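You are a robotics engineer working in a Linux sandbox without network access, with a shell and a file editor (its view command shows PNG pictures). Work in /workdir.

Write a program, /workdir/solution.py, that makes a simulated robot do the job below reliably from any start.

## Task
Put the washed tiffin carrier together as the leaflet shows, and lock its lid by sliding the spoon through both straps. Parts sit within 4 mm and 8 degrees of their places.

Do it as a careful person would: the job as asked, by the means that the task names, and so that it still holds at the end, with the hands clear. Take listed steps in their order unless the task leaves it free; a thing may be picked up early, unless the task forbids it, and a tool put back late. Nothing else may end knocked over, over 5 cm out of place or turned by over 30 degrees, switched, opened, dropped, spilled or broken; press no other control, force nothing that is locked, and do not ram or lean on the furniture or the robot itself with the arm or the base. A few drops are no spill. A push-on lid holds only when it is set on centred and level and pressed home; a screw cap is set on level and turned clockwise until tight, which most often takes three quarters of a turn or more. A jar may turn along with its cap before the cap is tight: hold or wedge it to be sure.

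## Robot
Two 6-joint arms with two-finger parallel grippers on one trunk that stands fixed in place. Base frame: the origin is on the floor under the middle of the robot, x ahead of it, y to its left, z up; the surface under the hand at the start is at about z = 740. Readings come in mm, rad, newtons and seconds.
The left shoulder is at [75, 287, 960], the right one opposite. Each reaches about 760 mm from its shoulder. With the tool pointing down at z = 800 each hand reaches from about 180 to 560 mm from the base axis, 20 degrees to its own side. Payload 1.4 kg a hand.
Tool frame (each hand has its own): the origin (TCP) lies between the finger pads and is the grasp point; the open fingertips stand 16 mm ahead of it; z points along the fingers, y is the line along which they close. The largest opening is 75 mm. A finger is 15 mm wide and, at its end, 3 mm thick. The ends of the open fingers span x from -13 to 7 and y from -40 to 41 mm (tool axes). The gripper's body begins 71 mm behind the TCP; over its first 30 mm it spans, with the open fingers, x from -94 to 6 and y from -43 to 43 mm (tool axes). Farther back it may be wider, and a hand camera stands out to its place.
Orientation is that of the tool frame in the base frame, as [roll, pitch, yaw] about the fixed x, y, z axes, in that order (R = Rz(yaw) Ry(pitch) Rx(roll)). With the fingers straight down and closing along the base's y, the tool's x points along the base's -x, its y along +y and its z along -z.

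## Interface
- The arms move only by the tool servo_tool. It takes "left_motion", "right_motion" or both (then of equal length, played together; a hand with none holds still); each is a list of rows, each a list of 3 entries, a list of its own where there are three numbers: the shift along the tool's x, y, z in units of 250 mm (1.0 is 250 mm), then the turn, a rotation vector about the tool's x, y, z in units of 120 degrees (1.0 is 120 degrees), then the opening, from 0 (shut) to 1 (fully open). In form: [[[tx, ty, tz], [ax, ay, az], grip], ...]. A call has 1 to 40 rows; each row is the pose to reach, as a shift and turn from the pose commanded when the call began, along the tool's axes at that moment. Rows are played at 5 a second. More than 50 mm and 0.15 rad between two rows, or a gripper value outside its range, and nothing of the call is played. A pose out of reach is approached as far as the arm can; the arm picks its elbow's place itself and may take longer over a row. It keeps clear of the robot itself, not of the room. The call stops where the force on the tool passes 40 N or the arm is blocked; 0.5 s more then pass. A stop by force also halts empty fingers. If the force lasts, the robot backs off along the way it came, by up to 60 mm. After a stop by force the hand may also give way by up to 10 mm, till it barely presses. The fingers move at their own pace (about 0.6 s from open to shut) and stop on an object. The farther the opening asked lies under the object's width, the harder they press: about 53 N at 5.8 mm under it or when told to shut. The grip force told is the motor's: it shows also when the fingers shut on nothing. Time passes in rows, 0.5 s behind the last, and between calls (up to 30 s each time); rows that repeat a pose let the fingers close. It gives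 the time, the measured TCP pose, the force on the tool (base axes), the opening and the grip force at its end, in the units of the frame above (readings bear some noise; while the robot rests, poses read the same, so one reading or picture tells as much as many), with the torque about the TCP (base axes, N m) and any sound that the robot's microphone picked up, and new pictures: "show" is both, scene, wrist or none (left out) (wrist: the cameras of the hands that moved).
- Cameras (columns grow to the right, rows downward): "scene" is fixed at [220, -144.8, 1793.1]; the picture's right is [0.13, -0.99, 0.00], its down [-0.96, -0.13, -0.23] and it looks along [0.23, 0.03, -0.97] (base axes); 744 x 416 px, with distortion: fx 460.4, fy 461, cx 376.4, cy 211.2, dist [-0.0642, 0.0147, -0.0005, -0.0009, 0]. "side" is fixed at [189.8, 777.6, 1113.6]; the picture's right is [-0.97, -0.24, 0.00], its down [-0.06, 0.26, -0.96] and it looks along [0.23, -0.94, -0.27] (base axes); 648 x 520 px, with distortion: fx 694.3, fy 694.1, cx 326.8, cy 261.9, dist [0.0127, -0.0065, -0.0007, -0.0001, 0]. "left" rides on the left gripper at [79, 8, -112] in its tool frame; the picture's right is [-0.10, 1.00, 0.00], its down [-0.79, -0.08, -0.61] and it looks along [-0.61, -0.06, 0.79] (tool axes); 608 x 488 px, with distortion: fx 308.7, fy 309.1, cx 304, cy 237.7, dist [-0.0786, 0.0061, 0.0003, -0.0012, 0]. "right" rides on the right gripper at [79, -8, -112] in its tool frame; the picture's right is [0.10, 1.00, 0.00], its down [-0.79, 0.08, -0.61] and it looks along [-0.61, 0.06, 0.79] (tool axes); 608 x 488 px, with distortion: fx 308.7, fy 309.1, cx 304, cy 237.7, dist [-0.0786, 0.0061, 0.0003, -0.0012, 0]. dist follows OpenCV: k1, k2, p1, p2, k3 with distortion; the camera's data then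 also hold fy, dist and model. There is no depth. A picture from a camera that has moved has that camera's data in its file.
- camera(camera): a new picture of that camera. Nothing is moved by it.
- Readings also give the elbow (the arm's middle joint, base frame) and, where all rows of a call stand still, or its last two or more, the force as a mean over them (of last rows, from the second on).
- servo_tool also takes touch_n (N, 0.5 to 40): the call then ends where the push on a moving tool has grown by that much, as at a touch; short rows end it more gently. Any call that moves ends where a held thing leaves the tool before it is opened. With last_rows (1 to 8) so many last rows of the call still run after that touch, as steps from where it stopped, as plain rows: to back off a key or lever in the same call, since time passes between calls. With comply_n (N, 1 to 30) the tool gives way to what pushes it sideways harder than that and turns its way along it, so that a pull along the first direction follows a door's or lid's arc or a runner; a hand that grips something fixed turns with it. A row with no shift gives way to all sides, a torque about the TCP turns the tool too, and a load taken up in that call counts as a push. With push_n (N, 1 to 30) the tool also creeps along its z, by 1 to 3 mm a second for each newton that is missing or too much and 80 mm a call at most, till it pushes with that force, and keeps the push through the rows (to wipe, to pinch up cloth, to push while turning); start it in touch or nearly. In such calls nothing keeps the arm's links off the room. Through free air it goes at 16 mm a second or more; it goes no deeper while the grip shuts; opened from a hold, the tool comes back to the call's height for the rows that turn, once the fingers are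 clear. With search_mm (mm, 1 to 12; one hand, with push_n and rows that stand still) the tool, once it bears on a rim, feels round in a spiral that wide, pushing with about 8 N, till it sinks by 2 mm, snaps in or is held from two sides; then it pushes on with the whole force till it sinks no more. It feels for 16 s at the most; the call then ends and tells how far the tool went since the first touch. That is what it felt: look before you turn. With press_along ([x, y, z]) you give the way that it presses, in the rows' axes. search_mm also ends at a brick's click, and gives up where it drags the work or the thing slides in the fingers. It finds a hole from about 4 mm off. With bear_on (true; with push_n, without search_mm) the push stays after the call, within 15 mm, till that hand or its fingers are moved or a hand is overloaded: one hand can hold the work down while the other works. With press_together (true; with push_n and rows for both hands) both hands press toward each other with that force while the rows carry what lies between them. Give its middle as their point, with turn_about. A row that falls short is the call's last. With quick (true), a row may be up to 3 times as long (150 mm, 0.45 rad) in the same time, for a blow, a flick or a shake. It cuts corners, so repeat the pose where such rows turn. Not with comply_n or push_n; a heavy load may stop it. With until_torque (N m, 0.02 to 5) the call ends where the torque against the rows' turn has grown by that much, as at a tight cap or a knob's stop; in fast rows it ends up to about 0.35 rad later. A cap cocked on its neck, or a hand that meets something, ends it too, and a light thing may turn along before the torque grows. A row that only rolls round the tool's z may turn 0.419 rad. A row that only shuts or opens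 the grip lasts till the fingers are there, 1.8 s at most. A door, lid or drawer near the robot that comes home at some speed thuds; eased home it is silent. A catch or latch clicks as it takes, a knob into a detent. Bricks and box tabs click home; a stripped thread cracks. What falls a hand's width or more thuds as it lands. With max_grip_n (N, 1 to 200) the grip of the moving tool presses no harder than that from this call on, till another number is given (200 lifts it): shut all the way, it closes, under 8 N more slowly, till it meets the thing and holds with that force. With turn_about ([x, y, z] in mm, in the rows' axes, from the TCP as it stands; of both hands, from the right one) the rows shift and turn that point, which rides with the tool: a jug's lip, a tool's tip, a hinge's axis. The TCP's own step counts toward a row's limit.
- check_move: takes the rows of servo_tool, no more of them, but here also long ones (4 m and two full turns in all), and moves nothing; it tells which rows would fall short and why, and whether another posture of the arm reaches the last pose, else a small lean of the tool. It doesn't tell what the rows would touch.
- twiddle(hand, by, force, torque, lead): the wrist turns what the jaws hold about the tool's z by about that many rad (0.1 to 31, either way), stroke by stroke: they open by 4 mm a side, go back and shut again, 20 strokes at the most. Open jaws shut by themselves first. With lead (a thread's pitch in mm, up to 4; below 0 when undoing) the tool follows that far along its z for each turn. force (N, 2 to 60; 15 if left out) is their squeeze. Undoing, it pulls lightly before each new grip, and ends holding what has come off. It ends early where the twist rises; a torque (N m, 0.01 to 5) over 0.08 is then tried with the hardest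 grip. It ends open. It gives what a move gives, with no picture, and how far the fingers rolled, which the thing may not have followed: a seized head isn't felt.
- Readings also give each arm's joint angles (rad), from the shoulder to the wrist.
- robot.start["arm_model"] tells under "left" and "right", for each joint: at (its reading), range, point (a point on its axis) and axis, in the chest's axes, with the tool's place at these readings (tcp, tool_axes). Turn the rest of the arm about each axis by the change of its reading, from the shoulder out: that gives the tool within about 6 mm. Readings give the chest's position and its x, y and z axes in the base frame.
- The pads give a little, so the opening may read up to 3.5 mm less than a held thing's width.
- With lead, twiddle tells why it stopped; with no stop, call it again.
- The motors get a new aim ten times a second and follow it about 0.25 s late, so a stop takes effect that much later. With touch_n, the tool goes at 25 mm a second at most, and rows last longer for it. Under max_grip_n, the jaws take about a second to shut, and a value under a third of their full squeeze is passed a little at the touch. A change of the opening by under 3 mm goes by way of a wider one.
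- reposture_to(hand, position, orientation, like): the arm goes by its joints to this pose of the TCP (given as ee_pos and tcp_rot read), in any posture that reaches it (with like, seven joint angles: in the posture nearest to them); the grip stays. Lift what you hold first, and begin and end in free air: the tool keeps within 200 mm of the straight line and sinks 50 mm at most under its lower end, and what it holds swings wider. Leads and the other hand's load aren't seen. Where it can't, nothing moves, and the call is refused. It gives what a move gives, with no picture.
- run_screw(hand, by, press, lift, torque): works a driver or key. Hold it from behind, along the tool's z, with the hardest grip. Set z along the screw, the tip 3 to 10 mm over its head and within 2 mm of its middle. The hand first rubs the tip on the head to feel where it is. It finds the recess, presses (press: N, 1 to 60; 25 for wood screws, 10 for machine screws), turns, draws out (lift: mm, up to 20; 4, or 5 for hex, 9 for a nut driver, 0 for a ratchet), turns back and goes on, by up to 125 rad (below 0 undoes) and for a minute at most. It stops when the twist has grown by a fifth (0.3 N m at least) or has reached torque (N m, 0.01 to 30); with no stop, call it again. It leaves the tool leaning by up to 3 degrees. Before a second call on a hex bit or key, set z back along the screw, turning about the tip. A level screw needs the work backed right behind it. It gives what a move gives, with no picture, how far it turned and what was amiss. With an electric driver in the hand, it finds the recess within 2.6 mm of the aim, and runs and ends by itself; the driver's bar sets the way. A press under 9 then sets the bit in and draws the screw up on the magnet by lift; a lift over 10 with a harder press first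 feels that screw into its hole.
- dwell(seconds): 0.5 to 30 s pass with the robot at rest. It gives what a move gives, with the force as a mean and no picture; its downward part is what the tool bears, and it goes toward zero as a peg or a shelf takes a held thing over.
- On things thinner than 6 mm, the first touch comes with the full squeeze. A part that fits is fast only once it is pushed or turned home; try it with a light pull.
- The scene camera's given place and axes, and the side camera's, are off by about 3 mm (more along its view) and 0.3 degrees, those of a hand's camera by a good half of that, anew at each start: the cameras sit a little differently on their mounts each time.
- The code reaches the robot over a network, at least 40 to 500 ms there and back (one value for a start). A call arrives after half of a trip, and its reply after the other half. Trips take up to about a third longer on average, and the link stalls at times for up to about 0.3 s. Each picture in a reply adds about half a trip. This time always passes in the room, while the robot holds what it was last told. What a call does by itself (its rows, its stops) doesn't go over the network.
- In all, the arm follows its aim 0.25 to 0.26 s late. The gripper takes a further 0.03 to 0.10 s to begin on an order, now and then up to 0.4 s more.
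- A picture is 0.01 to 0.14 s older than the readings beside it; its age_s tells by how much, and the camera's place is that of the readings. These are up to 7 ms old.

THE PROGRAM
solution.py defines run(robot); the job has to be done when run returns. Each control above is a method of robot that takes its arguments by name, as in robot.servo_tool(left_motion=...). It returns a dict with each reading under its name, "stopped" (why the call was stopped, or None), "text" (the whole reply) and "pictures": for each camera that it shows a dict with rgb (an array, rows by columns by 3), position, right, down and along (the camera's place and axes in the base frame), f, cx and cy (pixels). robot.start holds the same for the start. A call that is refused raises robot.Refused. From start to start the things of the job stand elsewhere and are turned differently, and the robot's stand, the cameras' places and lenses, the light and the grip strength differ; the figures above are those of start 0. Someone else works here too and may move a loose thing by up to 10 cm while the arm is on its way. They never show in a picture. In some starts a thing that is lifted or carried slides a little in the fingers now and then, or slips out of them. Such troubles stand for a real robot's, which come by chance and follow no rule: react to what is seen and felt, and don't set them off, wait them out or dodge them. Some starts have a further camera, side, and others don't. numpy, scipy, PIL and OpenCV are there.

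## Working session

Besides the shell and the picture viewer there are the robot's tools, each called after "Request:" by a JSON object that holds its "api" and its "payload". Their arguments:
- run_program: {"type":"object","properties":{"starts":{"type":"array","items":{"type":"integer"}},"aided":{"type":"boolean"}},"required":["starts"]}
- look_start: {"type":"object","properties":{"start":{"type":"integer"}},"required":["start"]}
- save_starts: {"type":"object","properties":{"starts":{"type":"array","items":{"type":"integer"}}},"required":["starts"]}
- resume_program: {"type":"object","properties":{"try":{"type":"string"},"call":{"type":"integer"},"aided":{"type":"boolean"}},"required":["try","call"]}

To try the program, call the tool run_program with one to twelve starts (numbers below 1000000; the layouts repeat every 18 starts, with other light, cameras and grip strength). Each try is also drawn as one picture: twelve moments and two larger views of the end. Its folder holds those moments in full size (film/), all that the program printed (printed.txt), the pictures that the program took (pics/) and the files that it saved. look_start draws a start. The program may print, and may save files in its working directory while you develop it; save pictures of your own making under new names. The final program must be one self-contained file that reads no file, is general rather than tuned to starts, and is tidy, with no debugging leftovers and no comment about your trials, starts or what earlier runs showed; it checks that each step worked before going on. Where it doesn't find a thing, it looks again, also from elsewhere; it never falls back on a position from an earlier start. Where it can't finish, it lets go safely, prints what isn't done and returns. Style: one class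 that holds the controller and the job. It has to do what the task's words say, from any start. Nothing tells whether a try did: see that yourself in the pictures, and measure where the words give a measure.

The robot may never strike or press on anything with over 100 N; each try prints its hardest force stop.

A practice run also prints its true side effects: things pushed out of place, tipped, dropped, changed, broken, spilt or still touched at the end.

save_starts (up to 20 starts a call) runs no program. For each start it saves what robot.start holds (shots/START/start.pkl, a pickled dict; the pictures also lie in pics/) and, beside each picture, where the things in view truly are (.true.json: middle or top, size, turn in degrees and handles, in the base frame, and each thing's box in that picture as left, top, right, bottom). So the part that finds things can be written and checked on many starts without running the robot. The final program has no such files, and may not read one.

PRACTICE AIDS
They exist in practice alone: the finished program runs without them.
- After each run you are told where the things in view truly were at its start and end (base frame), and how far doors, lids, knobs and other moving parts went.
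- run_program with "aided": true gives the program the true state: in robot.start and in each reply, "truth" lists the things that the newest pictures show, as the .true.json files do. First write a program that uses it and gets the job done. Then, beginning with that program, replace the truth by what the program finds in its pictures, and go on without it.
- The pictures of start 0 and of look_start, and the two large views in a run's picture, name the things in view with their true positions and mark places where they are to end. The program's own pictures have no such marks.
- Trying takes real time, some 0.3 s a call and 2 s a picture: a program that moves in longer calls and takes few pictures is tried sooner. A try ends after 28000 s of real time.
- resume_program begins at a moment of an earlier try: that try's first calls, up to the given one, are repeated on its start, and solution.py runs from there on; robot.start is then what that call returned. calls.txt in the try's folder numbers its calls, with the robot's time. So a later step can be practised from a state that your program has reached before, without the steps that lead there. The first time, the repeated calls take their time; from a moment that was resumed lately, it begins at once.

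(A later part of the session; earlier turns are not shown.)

View /workdir/v/a.png

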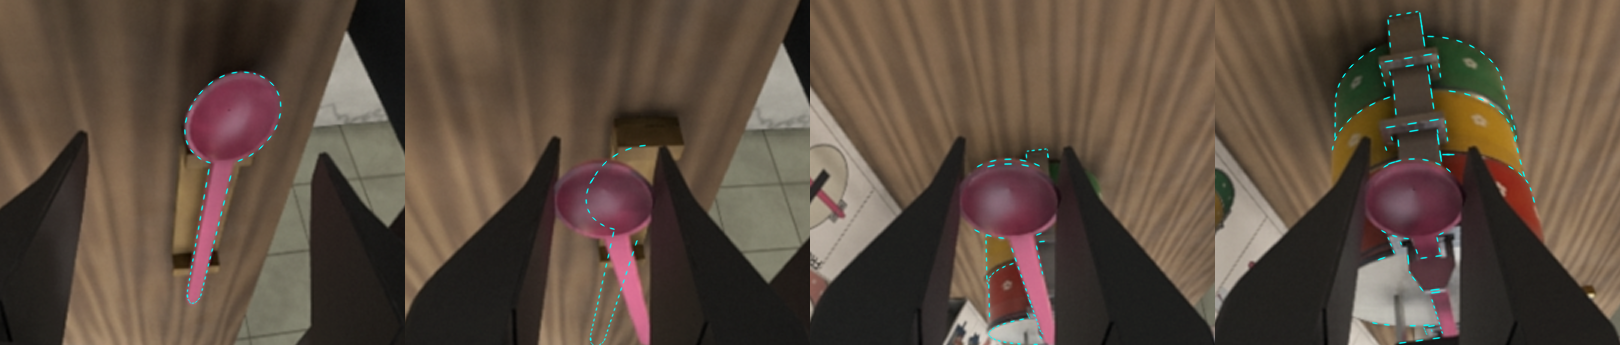

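```bash
cd /workdir && ls && wc -l src/*.py dev/*.py && cat src/g_job.py
```

```text
dev
pics
runs
shots
solution.py
src
start0
v
    73 src/a_geom.py
    53 src/b_mesh.py
    43 src/c1_shapes.py
    16 src/c2_hand.py
    18 src/c3_paint.py
   163 src/d1_vision.py
   101 src/d2_finder.py
    68 src/e_arm.py
    75 src/e_bent.py
   134 src/f_plan.py
   844 src/g_job.py
    13 dev/an1.py
    56 dev/ba.py
    30 dev/base0.py
    77 dev/base1.py
   118 dev/base2.py
     8 dev/build.py
    35 dev/colours.py
    94 dev/debug.py
    13 dev/ed.py
    20 dev/fd.py
    17 dev/ft.py
    28 dev/lead.py
    43 dev/lib.py
    11 dev/mont.py
    24 dev/off.py
    14 dev/ov.py
    26 dev/rl.py
     6 dev/sends.py
    19 dev/shapes.py
     9 dev/t1.py
    29 dev/t2.py
     7 dev/t3.py
    19 dev/t4.py
    25 dev/t5.py
    13 dev/t6.py
    12 dev/t7.py
    14 dev/t8.py
    19 dev/t9.py
  2387 total
# ---------------------------------------------------------------- the robot and its job

PARKED = np.array([1.3, -0.3, 1.9, 1.3, 0.0, 0.0])
GEAR_PLAY = 0.0015
STIFFNESS = np.array([80, 80, 80, 10, 10, 10]) * 1000.0  # N mm per rad
STATION = np.array([425.0, -20.0])  # both arms reach well over a frame that stands here
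FULL_OPENING = 75.0

# Standard deviations of a pose (mm, rad): of a part just found, just pushed, just grasped, and sliding in the fingers.
FOUND = (6, 6, 0.3, 0.003, 0.003, 0.1)
BY_REST = (8, 8, 6, 0.05, 0.05, 0.1)
RELEASED = (1.5, 1.5, 1, 0.015, 0.015, 0.03)
UNSETTLED = (6, 6, 6, 0.12, 0.12, 0.15)
PUSHED = (3, 3, 0.05, 0.001, 0.001, 0.04)
GRASPED = (2, 2.5, 2, 0.06, 0.06, 0.08)
SLID = (1.5, 0.4, 1.5, 0.015, 0.04, 0.015)

# How nearly a pose has to be met (mm, rad): by the fingers on a part, by a part, by ears on the straps,
# by the spoon's tip before a slot and on its way in, and by its shaft in both slots.
FOR_FINGERS = np.array([1.5, 1.0, 1.5, 0.02, 0.03, 0.03])
FOR_PART = np.array([0.8, 0.8, 2.0, 0.025, 0.025, 0.03])
FOR_EARS = np.array([0.5, 1.2, 2.0, 0.03, 0.02, 0.02])
FOR_TIP = np.array([2.5, 1.0, 0.5, 0.06, 0.01, 0.012])
FOR_THRUST = np.array([2.0, 1.5, 0.4, 0.1, 0.04, 0.03])
FOR_SHAFT = np.array([0.9, 3.0, 3.0, 0.1, 0.04, 0.04])


class TiffinPacker:
    """Keeps a belief of where arms, cameras and parts truly are, moves by it, and puts the carrier together.

    A step that does not work out raises RuntimeError; the part is then looked for and tried again.
    """

    def __init__(self, robot):
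        self.robot, self.reading = robot, robot.start
        self.joints = {hand: inverse(hand, self.read_tool(hand)) for hand in HANDS}
        self.commands = dict(self.joints)
        self.leads = {hand: np.array([DEAD_BAND, DEAD_BAND]) + GEAR_PLAY for hand in HANDS}
        self.openings = {hand: self.reading[hand + "_grip_width"] for hand in HANDS}
        self.jolted = set()

        pictures = robot.start["pictures"]
        self.gains = {camera: colour_gains(pictures[camera]) for camera in ("scene", *HANDS)}
        self.poses = {hand + " camera": inv(self.read_tool(hand)) @ camera_pose(pictures[hand]) for hand in HANDS}
        self.poses["scene camera"] = camera_pose(pictures["scene"])
        self.parents = {"left camera": "left", "right camera": "right", "scene camera": None}
        doubts = {"left": ARM_DOUBT, "right": ARM_DOUBT, "scene camera": [3, 3, 5, 0.006, 0.006, 0.006],
                  **{name: np.zeros(6) for name in ("left camera", "right camera", *SHAPES)}}
        ends = np.cumsum([len(doubt) for doubt in doubts.values()])
        self.slots = {name: slice(end - len(doubt), end) for (name, doubt), end in zip(doubts.items(), ends)}
        self.errors = np.zeros(ends[-1])
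        self.doubt = np.diag(np.concatenate(list(doubts.values())) ** 2)
        self.table = self.bare = self.clutter = self.rest = None
        self.clear_opening = FULL_OPENING
        self.done, self.tried = [], []

    # ------------------------------------------------------------ the belief

    def read_tool(self, hand):
        return pose(self.reading[hand + "_ee_pos"], Rotation.from_euler("xyz", self.reading[hand + "_tcp_rot"]).as_matrix())

    def note(self, reading):
        """Takes in where the joints have got to; even those of a resting arm creep."""
        self.reading = reading
        for hand in HANDS:
            read = inverse(hand, self.read_tool(hand))
            self.joints[hand] = np.clip(self.joints[hand], read - GEAR_PLAY, read + GEAR_PLAY)

    def locate(self, name, errors):
        """The pose of a hand, camera or part in the base frame, and its twist for each of the errors."""
        if name is None:
            return np.eye(4), np.zeros((6, len(errors)))
        slot = self.slots[name]
        parent, motion = self.locate(self.parents.get(name), errors)
        if name in HANDS:
            motion[:, slot] = error_twists(name, self.joints[name])
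            return true_tool(name, self.joints[name], errors[slot]), motion
        where = parent @ self.poses[name] @ nudge(errors[slot])
        motion[:, slot] = twists(where)
        return where, motion

    def where(self, name):
        return self.locate(name, self.errors)[0]

    def in_frame(self, name):
        return inv(self.where("frame")) @ self.where(name)

    def known(self):
        return [name for name in SHAPES if name in self.poses]

    def with_contents(self, name):
        return [name, *(other for other in self.known() if self.parents[other] == name)]

    def top(self):
        """What the frame looks like from above: its topmost tin or the lid, once it holds any."""
        return next((name for name in reversed(self.done) if name in EAR_UNDERSIDE), "frame")

    def load(self, hand):
        return next((name for name in self.known() if self.parents[name] == hand), None)

    def transform(self, slot, rows):
        """Replaces some errors by the given linear blend of all errors."""
        self.errors[slot] = rows @ self.errors
        self.doubt[slot] = rows @ self.doubt
        self.doubt[:, slot] = self.doubt @ rows.T

    def loosen(self, name, spread, pivot=None):
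        """Allows for a part having moved, by a spread that is given in the axes of the pivot."""
        effect = inv(twists(self.where(name))) @ twists(self.where(pivot or name)) * spread
        self.doubt[self.slots[name], self.slots[name]] += effect @ effect.T

    def assume(self, name, where, spread, parent=None):
        self.poses[name], self.parents[name] = where, parent
        self.transform(self.slots[name], np.zeros((6, len(self.errors))))
        self.loosen(name, spread)

    def attach(self, name, parent, spin=0.0):
        """From now on a part moves with a hand, with the frame or with nothing; spin renames its axes."""
        (where, motion), (base, base_motion) = self.locate(name, self.errors), self.locate(parent, self.errors)
        where = where @ turn(z=spin)
        self.transform(self.slots[name], inv(twists(where)) @ (motion - base_motion))
        self.errors[self.slots[name]] = 0
        self.poses[name], self.parents[name] = inv(base) @ where, parent

    def snapshot(self):
        return dict(self.poses), dict(self.parents), self.errors.copy(), self.doubt.copy()

    def restore(self, snapshot):
        self.poses, self.parents, self.errors, self.doubt = (item.copy() for item in snapshot)

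    # ------------------------------------------------------------ seeing

    def picture(self, camera):
        self.note(self.robot.dwell(seconds=0.5))
        return balanced(self.robot.camera(camera=camera)["pictures"][camera], self.gains[camera])

    def expect(self, camera, picture, errors):
        """The edges that a picture should show, and by how many pixels each of the errors moves them."""
        eye, eye_motion = self.locate(camera + " camera", errors)
        places, motions = zip(*(self.locate(name, errors) for name in self.known()))
        screens = [screen for hand in HANDS for screen in
                   hand_screens(inv(eye) @ self.locate(hand, errors)[0], self.reading[hand + "_grip_width"])]
        edges = visible_edges(picture, [(SHAPES[name], inv(eye) @ place) for name, place in zip(self.known(), places)], screens)
        pull = edges.pull @ eye[:3, :3].T
        wrench = np.c_[pull, np.cross(carry(eye, edges.middle), pull)]
        return edges, np.einsum("ni,nij->nj", wrench, (np.array(motions) - eye_motion)[edges.owner])

    def fit(self, camera, picture, wanted=()):
        """Corrects the belief by a picture and gives the support of each part seen; none, unless all wanted ones are."""
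        names = self.known()
        values, vectors = np.linalg.eigh(self.doubt)
        root, z = vectors * np.sqrt(np.maximum(values, 0)), np.zeros(len(values))
        spread = None
        for share in (1.0, 0.6, 0.0, 0.0):
            edges, design = self.expect(camera, picture, self.errors + root @ z)
            if len(design) < 12:
                return {}
            design = design @ root
            own = edges.owner == np.arange(len(names))[:, None]
            spread = spread or max(np.percentile(norm(design[rows], axis=1), 85) for rows in own if rows.any())
            wide = np.clip(spread * share, 1.5, 18)
            offsets, merits = edge_candidates(picture, edges, int(2.7 * wide))
            blur = np.hypot(0.9, 0.3 * norm(edges.pull, axis=1, keepdims=True))
            design, offsets = design / blur, offsets / blur
            weights = 0.5 * np.minimum(1, norm(edges.along, axis=1) / 8)
            weights *= np.minimum(1, 50 / (own @ weights + 1e-9))[edges.owner]
            some = slice(None, None, len(design) // 400 + 1 if share else 1)
            z, trust = match_edges(design[some], offsets[some], merits[some], weights[some], z,
                                   int(25 * wide) if share else 1, np.geomspace(0.8 + 0.4 * wide, 1.2 if share else 0.8, 3))
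        stack = np.isin(names, ["frame", *self.done])
        own[stack] = own[stack].any(0) & (edges.radius > 53 * bool(self.done))
        supports = np.array([support(trust[rows], edges.radius[rows], name != "frame" and not self.parents[name])
                             for name, rows in zip(names, own)])
        seen = supports > SEEN
        if not seen.any() or not all(seen[names.index(name)] for name in wanted):
            return {}
        some = seen[edges.owner]
        z, trust = match_edges(design[some], offsets[some], merits[some], weights[some], z, 1, [0.8])
        stiffness = (design[some].T * trust * weights[some]) @ design[some] / 0.8 ** 2 + np.eye(len(z))
        self.errors, self.doubt = self.errors + root @ z, root @ inv(stiffness) @ root.T
        for name in names:
            self.attach(name, self.parents[name])
            self.loosen(name, (0.1, 0.1, 0.03, 3e-4, 3e-4, 1e-3))
        return {name: share for name, share in zip(names, supports) if share > SEEN}

    def look(self, camera, *wanted, picture=None):
        """Tells whether the wanted parts are seen about where they should be, allowing for more if need be."""
        picture, before = picture or self.picture(camera), self.snapshot()
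        for _ in range(3):
            if self.fit(camera, picture, wanted):
                return True
            for name in wanted:
                if self.parents[name] in HANDS:
                    self.loosen(name, 4 * np.array(SLID), self.parents[name])
                else:
                    self.loosen(name, FOUND if name == "frame" else UNSETTLED)
        self.restore(before)
        return False

    def sight(self, hand, name):
        """Finds a standing part again, and tells whether the hand's camera did so without any arm moving."""
        picture = self.picture(hand)
        if self.look(hand, name, picture=picture) or self.search(hand, picture, [name]):
            return True
        self.find([name])
        return False

    def search(self, camera, picture, names):
        """Looks all over a picture for parts that stand on the table; gives the names of those it finds."""
        seen = self.fit(camera, picture) if self.known() else {}
        taken = [name for name in seen if name not in names and not self.parents[name]]
        eye, maps = self.where(camera + " camera"), paint_maps(picture)

        def free(name, places):
            for other in taken:
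                places = places[norm(places[:, :2] - self.where(other)[:2, 3], axis=1) > CORES[name] + CORES[other]]
            return places

        def guesses(name):
            shown = self.top() if name == "frame" else name
            rise = SEATS[shown] if shown != name else 0
            places = free(name, GRID[self.table]) + (0, 0, REST_HEIGHT if name == "spoon" else rise)
            return [(score, name, shift(z=-rise) @ where) for score, where in spot(picture, eye, maps, shown, places)]

        for enough in (SURE, LIKELY):
            for _, name, where in sorted((guess for name in names if name not in taken for guess in guesses(name)),
                                         key=lambda guess: -guess[0]):
                if name not in taken and len(free(name, where[None, :3, 3])) and self.try_out(camera, picture, name, where, enough):
                    taken.append(name)
        return [name for name in names if name in taken]

    def try_out(self, camera, picture, name, where, enough):
        """Keeps a guess at a part's pose if the picture bears it out well enough."""
        before, spread = self.snapshot(), FOUND
        if name == "frame" and name in self.poses and where[:2, 0] @ self.where(name)[:2, 0] < 0:
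            where = where @ turn(z=np.pi)
        if name == "spoon" and self.rest is not None:
            if part_gap(carry(inv(where), self.rest), name).min() > 0:
                where = on_table(name, *where[:2, 3], yaw_of(where))
            else:
                where, spread = shift(z=-4) @ where, BY_REST
        self.assume(name, where, spread)
        if (self.fit(camera, picture, [name]).get(name, 0) > enough
                and (name not in TINS or tin_at(picture, self.where(camera + " camera"), self.where(name)) == name)):
            return True
        self.restore(before)
        return False

    def view_of(self, hand, name):
        """Brings a hand's camera to where it looks steeply down on a part, as near as the arm reaches."""
        x, y, z = self.where(name)[:3, 3] - ROOT[hand]
        reach, level = np.clip(np.hypot(x, y) - 75, 260, 430), max(z + 70, TABLE + STRAP_TOP + 40 - ROOT[hand][2])
        self.travel(hand, inverse(hand, pose(ROOT[hand]) @ turn(z=np.arctan2(y, x)) @ shift(reach, 0, level) @ pointing(0, 0.15)))

    def view_from_above(self, hand, heading):
        self.travel(hand, inverse(hand, pose(ROOT[hand]) @ turn(z=heading) @ shift(330, 0, 40) @ pointing(0, 0.12)))
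        return self.picture(hand)

    def find(self, names):
        """Finds parts with the scene camera, and what that does not show with the hands' cameras."""
        self.park(*HANDS)
        picture = self.picture("scene")
        if self.table is None:
< truncated lines 314-604 >
..., 3]) > 6:
            raise RuntimeError(f"the fingers do not get round the {name}")
        self.grip(hand, 0)
        if self.is_empty(hand):
            raise RuntimeError(f"the fingers have missed the {name}")
        lift = STRAP_TOP + 12 - self.in_frame(name)[2, 3] if self.parents[name] == "frame" else 35
        self.attach(name, hand)
        self.loosen(name, GRASPED, hand)
        if not self.locks(name):
            self.rise(hand, lift)
        self.check_hold(hand, name)

    def is_empty(self, hand):
        return self.reading[hand + "_grip_width"] < 1

    def check_hold(self, hand, name, *others):
        self.loosen(name, SLID, hand)
        if not self.look(hand, name, *others):
            raise RuntimeError(f"lost sight of the {' or the '.join((name, *others))}")

    def put(self, hand, name, goal, tolerance=None, spot_on=np.eye(4), step=14):
        """Moves a held part to a pose in a straight line, and trims it there if a tolerance is given."""
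        tool = goal @ inv(self.poses[name])
        self.glide(hand, tool, step, learn=tolerance is not None)
        if tolerance is not None:
            self.settle(hand, tool, goal @ spot_on, tolerance)

    def set_down(self, name, plan):
        """Stands a held part on the table."""
        hand = plan.hand
        goal = shift(z=max(0, TABLE + 2 - carry(plan.goal @ plan.hold, FINGERTIPS)[:, 2].min())) @ plan.goal
        self.come_over(hand, goal @ plan.hold, 60)
        self.check_hold(hand, name)
        self.put(hand, name, shift(z=5) @ goal, 2 * FOR_PART)
        self.put(hand, name, shift(z=-2) @ goal)
        self.grip(hand, self.clear_opening)
        where = self.where(name)
        self.assume(name, on_table(name, *where[:2, 3], yaw_of(where)), FOUND)
        self.rise(hand, 70)
        self.sight(hand, name)

    def seat(self, name, x=0.0, y=0.0, z=0.0):
        return self.where("frame") @ shift(x, y, SEATS[name] + z)

    def height(self, name):
        return self.in_frame(name)[2, 3] - SEATS[name]

    def thread(self, hand, name):
        """Brings both ears of a held tin or lid down over the straps."""
        ears, touch = shift(z=EAR_UNDERSIDE[name]), STRAP_TOP - EAR_UNDERSIDE[name] - SEATS[name]
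        for aside in (0, 0, 1.2, -1.2):
            self.put(hand, name, self.seat(name, z=touch + 6), 2 * FOR_EARS, ears)
            self.check_hold(hand, name, "frame")
            self.put(hand, name, self.seat(name, aside, z=touch + 3), FOR_EARS, ears)
            self.put(hand, name, self.seat(name, aside, z=touch - 7))
            self.loosen("frame", PUSHED)
            self.check_hold(hand, name, "frame")
            if self.height(name) + STRAP_OUTSIDE * abs(self.in_frame(name)[2, 0]) < touch - 2:
                return
        raise RuntimeError(f"the ears of the {name} do not go over the straps")

    def lower(self, hand, name):
        """Lowers a held part between the straps till it sits."""
        self.come_over(hand, self.seat(name) @ inv(self.poses[name]), STRAP_TOP + 20 - SEATS[name])
        self.check_hold(hand, name, "frame")
        self.put(hand, name, self.seat(name, z=STRAP_TOP + 8 - SEATS[name]), 3 * FOR_PART)
        if name in EAR_UNDERSIDE:
            self.thread(hand, name)
        for height in (45, 8):
            if self.height(name) > height + 10:
                self.put(hand, name, self.seat(name, z=height + 4), 2 * FOR_PART)
                self.loosen("frame", PUSHED)
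                self.loosen(name, SLID, hand)
                self.fit(hand, self.picture(hand))
                self.put(hand, name, self.seat(name, z=height), FOR_PART)
        for x, y in ((0, 0), (0, 2.5), (0, -2.5), (2, 0), (-2, 0)):
            self.put(hand, name, self.seat(name, x, y, -3))
            if self.height(name) < 1.8:
                break

    def stand_by(self, helper, hand):
        """Brings the free hand's camera to where it sees both slots from the side."""
        slots = self.seat("spoon", 25)
        tools, costs = [], []
        for bearing, rise, distance, tilt in itertools.product(range(-150, 151, 15), (15, 22, 30), (230, 255, 280), (30, 40, 50, 60)):
            eye = rings([distance * np.cos(rise * DEG)], distance * np.sin(rise * DEG), [bearing])[0]
            tools.append(slots @ pose(eye) @ pointing((bearing + 180) * DEG, tilt * DEG) @ shift(-79, 0, 112))
            costs.append(((abs(bearing) - 95) / 25) ** 2 + rise / 15 + distance / 60 + max(66 - rise - tilt, 0))
        postures = self.joints_for(helper, np.array(tools))
        others = [carry(self.seat("spoon", x) @ inv(self.poses["spoon"]), HAND_BULK) for x in (0, 80, SPOON_START)]
        obstacles = np.concatenate([self.obstacles(), *others])
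        for k in np.argsort(costs + strain(postures)):
            if (leeway(postures[k]) > 0 and room(tools[k], postures[k, 5], FULL_OPENING, obstacles) > 18
                    and trunk_slack(helper, postures[k], FULL_OPENING) > 14):
                self.openings[helper] = FULL_OPENING
                self.doubt[self.slots[helper], self.slots[helper]] += np.diag(0.4 * ARM_DOUBT) ** 2
                return self.travel(helper, postures[k], alone=False)
        raise RuntimeError("no place to watch the spoon from")

    def check_spoon(self, hand, helper):
        """Places the spoon by both cameras: its own hand's sees best across, the helper's in height and length."""
        self.loosen("frame", PUSHED)
        self.check_hold(hand, "spoon")
        self.loosen("spoon", (1, 0, 1, 0, 0.02, 0))
        if not self.look(helper, "spoon", "frame"):
            raise RuntimeError("lost sight of the spoon or the frame")

    def locks(self, name):
        """Whether a part is the spoon, and so near a slot that it may only be moved along itself."""
        x, y, _ = self.in_frame(name)[:3, 3]
        return name == "spoon" and abs(x) < SPOON_START - 10 and abs(y) < 25 and abs(self.height(name)) < 15

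    def through(self, strap_face):
        """Whether the spoon's tip has passed a strap, and that by its slot."""
        x, y, z = carry(inv(self.in_frame("spoon")), (strap_face, 0, SEATS["spoon"] + SLOT_PLAY))
        return x > 4 - SPOON_TIP and abs(y) < 6 and abs(z) < 6

    def slide(self, hand, name):
        """Slides the held spoon through the near strap, under the handle and through the far strap."""
        tip, helper = shift(-SPOON_TIP), HANDS[hand == "left"]
        if not self.locks(name):
            self.come_over(hand, self.seat(name, SPOON_START) @ inv(self.poses[name]), 20)
        self.stand_by(helper, hand)
        self.check_spoon(hand, helper)
        for strap_face in (STRAP_OUTSIDE, -STRAP_INSIDE):
            touch, lifts = strap_face + SPOON_TIP, [0, 0, 1.2, -1.2]
            while not self.through(strap_face):
                if not lifts:
                    raise RuntimeError("the spoon does not go into the slot")
                lift = SLOT_PLAY + lifts.pop(0)
                if self.in_frame(name)[0, 3] < touch + 3:
                    self.put(hand, name, self.where(name) @ shift(touch + 12 - self.in_frame(name)[0, 3]))
                self.put(hand, name, self.seat(name, touch + 12, z=lift), 2 * FOR_TIP, tip, 8)
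                self.check_spoon(hand, helper)
                self.put(hand, name, self.seat(name, touch + 5, z=lift), FOR_TIP, tip)
                inside = self.seat(name, touch - 8, z=lift)
                self.settle(hand, inside @ inv(self.poses[name]), inside @ tip, FOR_THRUST, 1)
                self.check_spoon(hand, helper)
        for _ in range(3):
            if abs(self.in_frame(name)[0, 3]) > 1.3:
                self.put(hand, name, self.seat(name, z=1), FOR_SHAFT)
                self.check_spoon(hand, helper)

    def sits(self, name):
        where = self.in_frame(name)
        rise, lean = (3.5, 6 * DEG) if name == "spoon" else (2.4, 2.5 * DEG)
        return (norm(where[:2, 3]) < 3.2 and abs(self.height(name)) < rise and lean_of(where) < lean
                and abs(wrap(yaw_of(where), 2 * np.pi / FOLDS[name])) < 6 * DEG)

    def install(self, name):
        """Takes a part from wherever it is to its place in the frame, and tells whether it sits there."""
        if self.with_contents("frame") == ["frame"] and not any(self.station_frame() for _ in range(4)):
            raise RuntimeError("the frame does not stand where it can be filled")
        if self.parents[name] == "frame" and self.inspect(name):
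            return True
        if self.parents[name] not in HANDS:
            self.pick(name, self.seats(name))
        plan = self.route(name, self.seats(name))
        if not plan.direct:
            self.set_down(name, plan)
            return False
        hand = plan.hand
        self.attach(name, hand, yaw_of(self.where("frame")) - yaw_of(plan.goal))
        (self.slide if name == "spoon" else self.lower)(hand, name)
        self.grip(hand, self.clear_opening)
        self.attach(name, "frame")
        self.loosen(name, RELEASED)
        self.loosen("frame", PUSHED)
        self.rise(hand, max(60, TABLE + STRAP_TOP + 25 - self.where(hand)[2, 3]))
        return all(self.look(camera, name) for camera in (HANDS if name == "spoon" else [hand])) and self.sits(name)

    def inspect(self, name):
        """Takes a second look, from both sides, at a part in the frame that did not seem to sit."""
        seen = False
        self.loosen(name, 2 * np.array(RELEASED))
        for hand in HANDS:
            self.view_of(hand, name)
            seen |= self.look(hand, name)
        if not seen:
            self.attach(name, None)
            raise RuntimeError(f"the {name} is not seen in the frame")
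        return self.sits(name)

    def move_to(self, name, goals):
        if self.parents[name] not in HANDS:
            self.pick(name, goals)
        self.set_down(name, self.route(name, goals))

    def station_frame(self):
        """Tells whether the frame stands free, where both arms reach and in line with the spoon; else works toward it."""
        loose = [name for name in ORDER[:-1] if self.parents[name] is None]
        in_way = {name: ndimage.distance_transform_edt(~footprint(self.points_of(name)), CELL) < 76 for name in loose}
        by_bowl = np.min([norm(GRID - point, axis=2) for point in carry(self.where("spoon"), [(100, 0, 0), (160, 0, 0)])], 0) < 130
        cost = (norm(GRID[..., :2] - STATION, axis=2) / 45) ** 2 + 1.5 * sum(in_way.values()) + 8 * by_bowl
        room_cost = cost + 100 * (self.elbow_room("frame", *loose) < 70)
        bowl_side, frame = np.pi / 2 * np.sign(self.where("spoon")[1, 0]), self.where("frame")
        here = np.unravel_index(norm(GRID - frame[:3, 3], axis=2).argmin(), cost.shape)
        good = (not self.parents["frame"] and cost[here] < room_cost.min() + 2.5
                and abs(wrap(yaw_of(frame) - bowl_side, np.pi)) < 35 * DEG)
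        cell = here if good else np.unravel_index(ndimage.maximum_filter(room_cost, 3).argmin(), cost.shape)
        station, to_clear = GRID[cell][:2], [name for name in loose if in_way[name][cell]]
        if (to_clear or not good) and not self.parents["frame"]:
            for name in [*filter(None, map(self.load, HANDS)), *to_clear]:
                self.move_to(name, self.spare_places(name, station))
        if not good:
            goals = [(on_table("frame", *station, side + off * DEG), (off / 15) ** 2)
                     for side in (bowl_side, -bowl_side) for off in range(-30, 31, 10)]
            self.move_to("frame", [(goal, shift(z=40) @ goal, dislike) for goal, dislike in goals])
        elif np.cos(yaw_of(frame) - bowl_side) < 0:
            self.attach("frame", None, np.pi)
        return good

    def back_off(self, hand):
        """Brings a hand, with what it holds, into free air; gives the name of a part that it has lost."""
        name = self.load(hand)
        self.grip(hand, self.openings[hand])
        lost = name if self.is_empty(hand) else None
        if lost:
            self.attach(name, None)
        elif name:
            self.loosen(name, SLID, hand)
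            self.look(hand, name)
            if self.locks(name):
                self.put(hand, name, self.where(name) @ shift(SPOON_START - self.in_frame(name)[0, 3]))
        if not self.load(hand):
            self.grip(hand, max(self.openings[hand], self.clear_opening))
        lowest = self.where(self.load(hand) or hand)[2, 3]
        self.rise(hand, TABLE + STRAP_TOP + 20 - lowest)
        return lost

    def recover(self):
        """After a mishap: lifts the hands clear and finds out where everything is."""
        for hand in HANDS:
            if not self.is_parked(hand):
                lost = self.back_off(hand)
                if lost in ORDER and norm(self.in_frame(lost)[:2, 3]) < 30:
                    self.assume(lost, shift(z=SEATS[lost]) @ turn(z=yaw_of(self.in_frame(lost))), UNSETTLED, "frame")
                    if not self.look(hand, lost):
                        self.attach(lost, None)
        self.take_stock()

    def take_stock(self):
        """Checks that the standing parts are where they are believed to be, and finds those that are not."""
        self.park(*HANDS)
        picture = self.picture("scene")
        seen = self.fit("scene", picture)
        missing = [name for name in self.known() if name not in seen and not self.parents[name]]
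        if missing:
            self.find(missing)

    def insist(self, name):
        """Works at one part till it sits."""
        troubles = []
        for _ in range(8):
            try:
                if troubles and troubles[-1]:
                    self.recover()
                if troubles[-2:] == [True, True] and self.parents[name] in HANDS:
                    self.move_to(name, self.spare_places(name))
                if self.install(name):
                    return
                troubles.append(False)
            except (RuntimeError, self.robot.Refused) as trouble:
                print(f"Trying again: {trouble}.")
                troubles.append(True)
        raise RuntimeError(f"the {name} could not be put in its place")

    def let_go(self):
        """Sets down whatever the hands still hold, and takes them out of the way."""
        for hand in HANDS:
            with contextlib.suppress(RuntimeError, self.robot.Refused):
                if not self.is_parked(hand):
                    self.back_off(hand)
                if name := self.load(hand):
                    self.move_to(name, self.spare_places(name))
                self.park(hand)

    def run(self):
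        try:
            self.survey()
            for name in ORDER[len(self.done):]:
                self.insist(name)
                self.done.append(name)
            self.park(*HANDS)
        except (RuntimeError, self.robot.Refused) as trouble:
            self.let_go()
            print(f"Stopped: {trouble}. Not done: {', '.join(name for name in ORDER if name not in self.done)}.")


def run(robot):
    TiffinPacker(robot).run()
```

```bash
cd /workdir && sed -n 255,560p src/g_job.py
```

```text
    def view_from_above(self, hand, heading):
        self.travel(hand, inverse(hand, pose(ROOT[hand]) @ turn(z=heading) @ shift(330, 0, 40) @ pointing(0, 0.12)))
        return self.picture(hand)

    def find(self, names):
        """Finds parts with the scene camera, and what that does not show with the hands' cameras."""
        self.park(*HANDS)
        picture = self.picture("scene")
        if self.table is None:
            eye = self.where("scene camera")
            self.table = table_cells(picture, eye, paint_maps(picture))[1]
        missing = set(names) - set(self.search("scene", picture, names))
        for heading, hand in itertools.product((0.6, 0.0, -0.4), HANDS):
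            if missing:
                view = self.view_from_above(hand, heading if hand == "right" else -heading)
                self.fit(hand, view)
                missing -= set(self.search(hand, view, sorted(missing)))
                self.park(hand)
        if missing:
            raise RuntimeError("cannot find: " + ", ".join(sorted(missing)))
        return picture

    def survey(self):
        """Finds the parts, the bare table and the things to keep off, and lets each arm learn its errors."""
        picture = self.find(list(SHAPES))
        eye = self.where("scene camera")
        self.bare = table_cells(picture, eye, paint_maps(picture))[0]
        self.rest = carry(self.where("spoon"), SPOON_REST)
        for points in [self.rest, *(self.points_of(name) for name in SHAPES)]:
            hidden = eye[:3, 3] + (points - eye[:3, 3]) * (TABLE - eye[2, 3]) / (points[:, 2:] - eye[2, 3])
            self.bare |= ndimage.binary_dilation(footprint(hidden), iterations=2) & self.table
        self.clutter = np.r_[clutter(self.bare), self.rest]
        self.bare &= ~footprint(self.rest)
        for hand, heading in zip(HANDS, (-0.6, 0.6)):
            self.fit(hand, self.view_from_above(hand, heading))

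    # ------------------------------------------------------------ moving

    def send(self, hand, commands):
        """Plays commanded postures as rows."""
        way, before = [self.commands[hand]], self.joints[hand]
        for command in commands:
            move = inv(forward(hand, way[-1])) @ forward(hand, command)
            count = int(max(norm(move[:3, 3]) / 46, norm(rotvec(move)) / 0.14)) + 1
            way += list(np.linspace(way[-1], command, count + 1)[1:])
        grip, trouble = min(1.0, self.openings[hand] / FULL_OPENING), None
        while len(way) > 1 and not trouble:
            rows = [as_row(move, grip) for move in inv(forward(hand, way[0])) @ forward(hand, way[1:41])]
            for command in way[1:41]:
                self.joints[hand] = np.clip(self.joints[hand], command - DEAD_BAND - 0.012, command + DEAD_BAND + 0.012)
            self.note(self.robot.servo_tool(**{hand + "_motion": rows}))
            way = way[len(rows):]
            self.commands[hand], trouble = way[0], self.reading["stopped"]
            if "out of reach" in self.reading["text"]:
                self.jolted.add(hand)
                if (abs(way[0] - self.joints[hand]) > DEAD_BAND + 0.035).any():
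                    trouble = trouble or "the robot is in its own way"
        kept = np.exp(-abs(self.joints[hand] - before).max() / 0.5)
        wander = self.slots[hand].start + np.arange(18, 24)
        self.transform(wander, kept * np.eye(len(self.errors))[wander])
        self.doubt[wander, wander] += (1 - kept ** 2) * WANDER ** 2
        if trouble:
            self.commands[hand] = self.joints[hand]
            self.jolted.add(hand)
            raise RuntimeError(f"the {hand} hand did not get there: {trouble}")

    def sag(self, hand, joints):
        """How far the weight of what a hand carries pulls each joint from its command."""
        name = self.load(hand)
        if not name:
            return np.zeros(6)
        weight = sum(WEIGHTS[part] for part in self.with_contents(name))
        return weight * levers(*linkage(hand, joints), self.poses[name][:3, 3]) / STIFFNESS

    def follow(self, hand, way, learn=True):
        """Moves through postures, leading each joint by as much as its friction holds it back.

        In the end the leads are taken back, so that the friction holds each joint still.
        """
        commands, last, sense = [], self.joints[hand], np.zeros(6)
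        down, up = self.leads[hand]
        for joints in way:
            moving = abs(joints - last) > np.where(np.sign(joints - last) == sense, 0, 0.0008)
            sense, last = np.where(moving, np.sign(joints - last), sense), np.where(moving, joints, last)
            at_rest = last + (up - down) / 2 - self.sag(hand, last)
            commands.append(at_rest + sense * (up + down) / 2)
        self.send(hand, np.clip(commands + commands[-1:] * 5 + [at_rest], JOINT_LOW, JOINT_HIGH))
        if learn and hand not in self.jolted:
            short = np.clip((way[-1] - self.joints[hand]) * sense, -0.008, 0.008)
            leads = self.leads[hand] + 0.4 * short * np.array([sense < 0, sense > 0])
            self.leads[hand] = np.clip(leads, DEAD_BAND - 0.016, DEAD_BAND + 0.016)

    def resync(self, hand):
        """After a stop it is not known what the arm was last told, so it is told to be where it is."""
        if hand in self.jolted:
            here = self.read_tool(hand)
            try:
                self.reading = self.robot.reposture_to(hand=hand, position=self.reading[hand + "_ee_pos"],
                                                       orientation=self.reading[hand + "_tcp_rot"],
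                                                       like=self.reading[hand + "_joint angles"])
            except self.robot.Refused:
                return
            self.commands[hand] = inverse(hand, here)
            self.jolted.discard(hand)
            self.grip(hand, self.openings[hand])

    def grip(self, hand, opening):
        self.openings[hand] = opening
        self.send(hand, [self.commands[hand]] * 4)

    def joints_for(self, hand, tool):
        return true_inverse(hand, tool, self.errors[self.slots[hand]])

    def glide(self, hand, tool, step=20, learn=True):
        """Moves the tool to a pose in a straight line."""
        start = self.where(hand)
        move = inv(start) @ tool
        way = self.joints_for(hand, np.array([start @ nudge(part * np.r_[move[:3, 3], rotvec(move)])
                                              for part in np.linspace(0, 1, 7)[1:]]))
        if leeway(way).min() < -0.03:
            raise RuntimeError(f"the {hand} hand does not reach")
        self.follow(hand, paced(hand, [self.joints[hand], *way], step), learn)

    def settle(self, hand, tool, spot_on, tolerance, tries=8):
        """Trims the tool's pose till it is met at a given spot, moving as few joints as will do, for they move in jerks."""
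        scale = inv(twists(spot_on)) / tolerance[:, None]
        for _ in range(tries):
            miss = inv(spot_on) @ tool @ inv(self.where(hand)) @ spot_on
            miss = np.r_[miss[:3, 3], rotvec(miss)] / tolerance
            if abs(miss).max() < 1:
                break
            _, points, axes = linkage(hand, self.joints[hand])
            joints = trim(self.joints[hand], scale @ np.c_[np.cross(points, axes), axes].T, miss)
            self.follow(hand, np.linspace(self.joints[hand], joints, 4)[1:], learn=tries > 1)

    def points_of(self, name):
        return carry(self.where(name), OUTLINES[name])

    def obstacles(self, *apart_from):
        ignored = [other for name in apart_from if name for other in self.with_contents(name)]
        points = [self.points_of(name) for name in self.known() if name not in ignored]
        return np.concatenate([TRUNK, *points] + [self.clutter] * (self.clutter is not None))

    def travel(self, hand, joints, alone=True):
        """Goes to a posture by the lowest way that keeps the hand and its load off everything else."""
        other, name = HANDS[hand == "left"], self.load(hand)
        if alone:
            self.park(other)
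        self.resync(hand)
        load = name and (name, self.poses[name])
        obstacles = np.r_[self.obstacles(name), carry(self.where(other), HAND_BULK)]
        ways = []
        for level in range(800, 1050, 30):
            postures = raised(hand, self.joints[hand], level) + raised(hand, joints, level)[::-1]
            way = np.r_[[postures[0]], paced(hand, postures, 20)]
            tools = true_tool(hand, way, self.errors[self.slots[hand]])
            gaps = np.array([room(tool, q[5], self.openings[hand], obstacles, load) for tool, q in zip(tools, way)])
            steps = np.arange(len(way))
            wanted = np.minimum(22, np.minimum(gaps[0] + 3 * steps, gaps[-1] + 3 * steps[::-1]) - 2)
            ways.append(((np.maximum(wanted - gaps, 0) ** 2).sum() + level / 10, level, postures))
            if (gaps >= wanted).all():
                break
        self.follow(hand, paced(hand, min(ways)[2], 25 if name else 36))

    def is_parked(self, hand):
        return abs(self.joints[hand] - PARKED).max() < 0.1

    def park(self, *hands):
        """Takes hands out of the way; one that carries something stays over its side of the table."""
        for hand in hands:
            if self.load(hand):
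                self.travel(hand, np.r_[0, raised(hand, self.joints[hand], 960)[-1][1:]], alone=False)
            elif not self.is_parked(hand):
                self.travel(hand, PARKED, alone=False)

    def come_over(self, hand, tool, rise):
        """Travels to above a pose of the tool, or as near to that as the arm reaches."""
        joints = np.clip(self.joints_for(hand, tool), JOINT_LOW, JOINT_HIGH)
        self.travel(hand, raised(hand, joints, forward(hand, joints)[2, 3] + rise)[-1])

    def rise(self, hand, by):
        level = forward(hand, self.joints[hand])[2, 3] + max(by, 5)
        self.follow(hand, paced(hand, raised(hand, self.joints[hand], level), 18))

    # ------------------------------------------------------------ planning

    def seats(self, name):
        """The poses in the frame that a part may be brought to, and how high over them it has to come in."""
        seat = self.where("frame") @ shift(z=SEATS[name])
        if name == "spoon":
            return [(seat, seat @ shift(SPOON_START, 0, 20), 0)]
        turned = [seat @ turn(z=spin) for spin in np.linspace(0, 2 * np.pi, min(FOLDS[name], 24), endpoint=False)]
        return [(goal, shift(z=STRAP_TOP + 12 - SEATS[name]) @ goal, 0) for goal in turned]

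    def plan(self, name, source, goals):
        """The best hand and hold to take a part from a pose, or as it is held, to one of some goals; or None."""
        holder = self.parents[name] if self.parents[name] in HANDS and source is None else None
        options = grasps(name)
        if holder:
            options = SimpleNamespace(holds=inv(self.poses[name])[None], openings=[self.clear_opening], costs=[0])
        ends, entries, costs = map(np.array, zip(*goals))
        obstacles, ranked = self.obstacles(name), []
        for hand in [holder] if holder else HANDS:
            total = costs[:, None] + options.costs + np.maximum(*(
                strain(self.joints_for(hand, poses[:, None] @ options.holds)) for poses in (ends, entries)))
            if not holder:
                total += np.maximum(*(strain(self.joints_for(hand, shift(z=z) @ source @ options.holds)) for z in (0, 35)))
            ranked += [(total[g, k], hand, g, k) for g, k in np.argwhere(np.isfinite(total))]

        def squeeze(hand, k, start, end):
            tools = np.linspace(start, end, int(norm(end - start) / 25) + 2) @ options.holds[k]
            postures, opening = self.joints_for(hand, tools), options.openings[k]
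            gap = min(room(tool, joints[5], opening, obstacles) for tool, joints in zip(tools, postures))
            slack = min(trunk_slack(hand, joints, opening) for joints in postures)
            return (max(14 - gap, 0) / 6) ** 2 + (max(15 - slack, 0) / 3) ** 2 if min(gap, slack) > 1.5 else np.inf

        @functools.cache
        def at_source(hand, k):
            tool = source @ options.holds[k]
            if carry(tool, FINGERTIPS)[:, 2].min() < TABLE - 4:
                return np.inf
            again = sum(np.exp(-norm((earlier - tool) * (50, 50, 50, 1)) / 25) for earlier in self.tried)
            return squeeze(hand, k, source, shift(z=35) @ source) + 2 * again

        best, least = None, 45
        for cost, hand, g, k in sorted(ranked)[:3000]:
            if not holder and cost < least:
                cost += at_source(hand, k)
            if cost < least:
                cost += squeeze(hand, k, ends[g], entries[g])
            if cost < least:
                best = SimpleNamespace(cost=cost, hand=hand, hold=options.holds[k], opening=options.openings[k],
                                       goal=ends[g], index=g)
                least = cost - 0.2
        return best

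    def route(self, name, goals):
        """A plan to one of the goals or, if that is much easier, to a place where the part can be taken anew."""
        source = None if self.parents[name] in HANDS else self.where(name)
        plan = self.plan(name, source, goals)
        if not plan or (plan.cost > 7 and not self.locks(name)):
            onward = [(place, self.plan(name, place[0], goals)) for place in self.spare_places(name)[:36]]
            stopovers = [(goal, entry, cost + plan.cost + 5) for (goal, entry, cost), plan in onward if plan]
            plan = self.plan(name, source, goals + stopovers)
        if not plan:
            raise RuntimeError(f"no way to bring the {name} to its place")
        plan.direct = plan.index < len(goals)
        return plan

    def elbow_room(self, *apart_from):
        """For each cell, the distance to the nearest thing or to the table's edge."""
        free = self.bare.copy()
        for name in self.known():
            if name not in apart_from and self.parents[name] is None:
                free &= ~footprint(self.points_of(name))
        return ndimage.distance_transform_edt(free, CELL)

    def spare_places(self, name, keep_clear=None):
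        """Goals on the bare table for a part: roomy ones, near to the part and handy for an arm."""
        spare = self.elbow_room(name) - min(SIZES[name].radius, 64)
        if keep_clear is not None:
            spare = np.minimum(spare, norm(GRID[..., :2] - keep_clear, axis=2) - 78 - SIZES[name].radius)
        reach = np.min([norm(GRID - ROOT[hand], axis=2) for hand in HANDS], 0)
        cost = ((np.maximum(20 - spare, 0) / 10) ** 2 + np.where(spare < 3, np.inf, 0) + ((reach - 420) / 110) ** 4
                + norm(GRID - self.where(name)[:3, 3], axis=2) / 400)
        goals = []
        while cost.min() < 10 and len(goals) < 72:
            place = GRID.reshape(-1, 3)[cost.argmin()]
            for yaw in range(0, 360, 30):
                goal = on_table(name, *place[:2], yaw * DEG)
                goals.append((goal, shift(z=40) @ goal, cost.min()))
            cost[norm(GRID - place, axis=2) < 70] = np.inf
        if not goals:
            raise RuntimeError(f"no room to set the {name} down")
        return goals

    # ------------------------------------------------------------ handling

    def pick(self, name, goals):
        """Takes a part up with a hold that suits one of the goals."""
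        for _ in range(5):
            plan, source = self.route(name, goals), self.where(name)
            hand, hold, self.clear_opening = plan.hand, plan.hold, plan.opening
            self.openings[hand] = max(plan.opening, 50)
            self.tried.append(source @ hold)
            self.come_over(hand, source @ hold, 70)
            if self.sight(hand, name) and norm((self.where(name) @ hold - source @ hold)[:3, 3] * (1, 1, 3)) < 12:
                break
        else:
            raise RuntimeError(f"the {name} does not stay where it is seen")
        self.openings[hand], above = plan.opening, shift(z=50 if name == "frame" else 30)
        self.glide(hand, above @ self.where(name) @ hold)
        self.loosen(name, (1, 1, 0, 0, 0, 0.01))
        if not self.look(hand, name):
            raise RuntimeError(f"the {name} has gone")
        tool = self.where(name) @ hold
        self.settle(hand, above @ tool, above @ tool, FOR_FINGERS * (3, 2, 4, 3, 3, 3), 2)
        self.glide(hand, tool, 12)
        self.settle(hand, tool, tool, FOR_FINGERS, 4)
        if norm((self.where(hand) - tool)[:3, 3]) > 6:
            raise RuntimeError(f"the fingers do not get round the {name}")
        self.grip(hand, 0)
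        if self.is_empty(hand):
            raise RuntimeError(f"the fingers have missed the {name}")
        lift = STRAP_TOP + 12 - self.in_frame(name)[2, 3] if self.parents[name] == "frame" else 35
        self.attach(name, hand)
```

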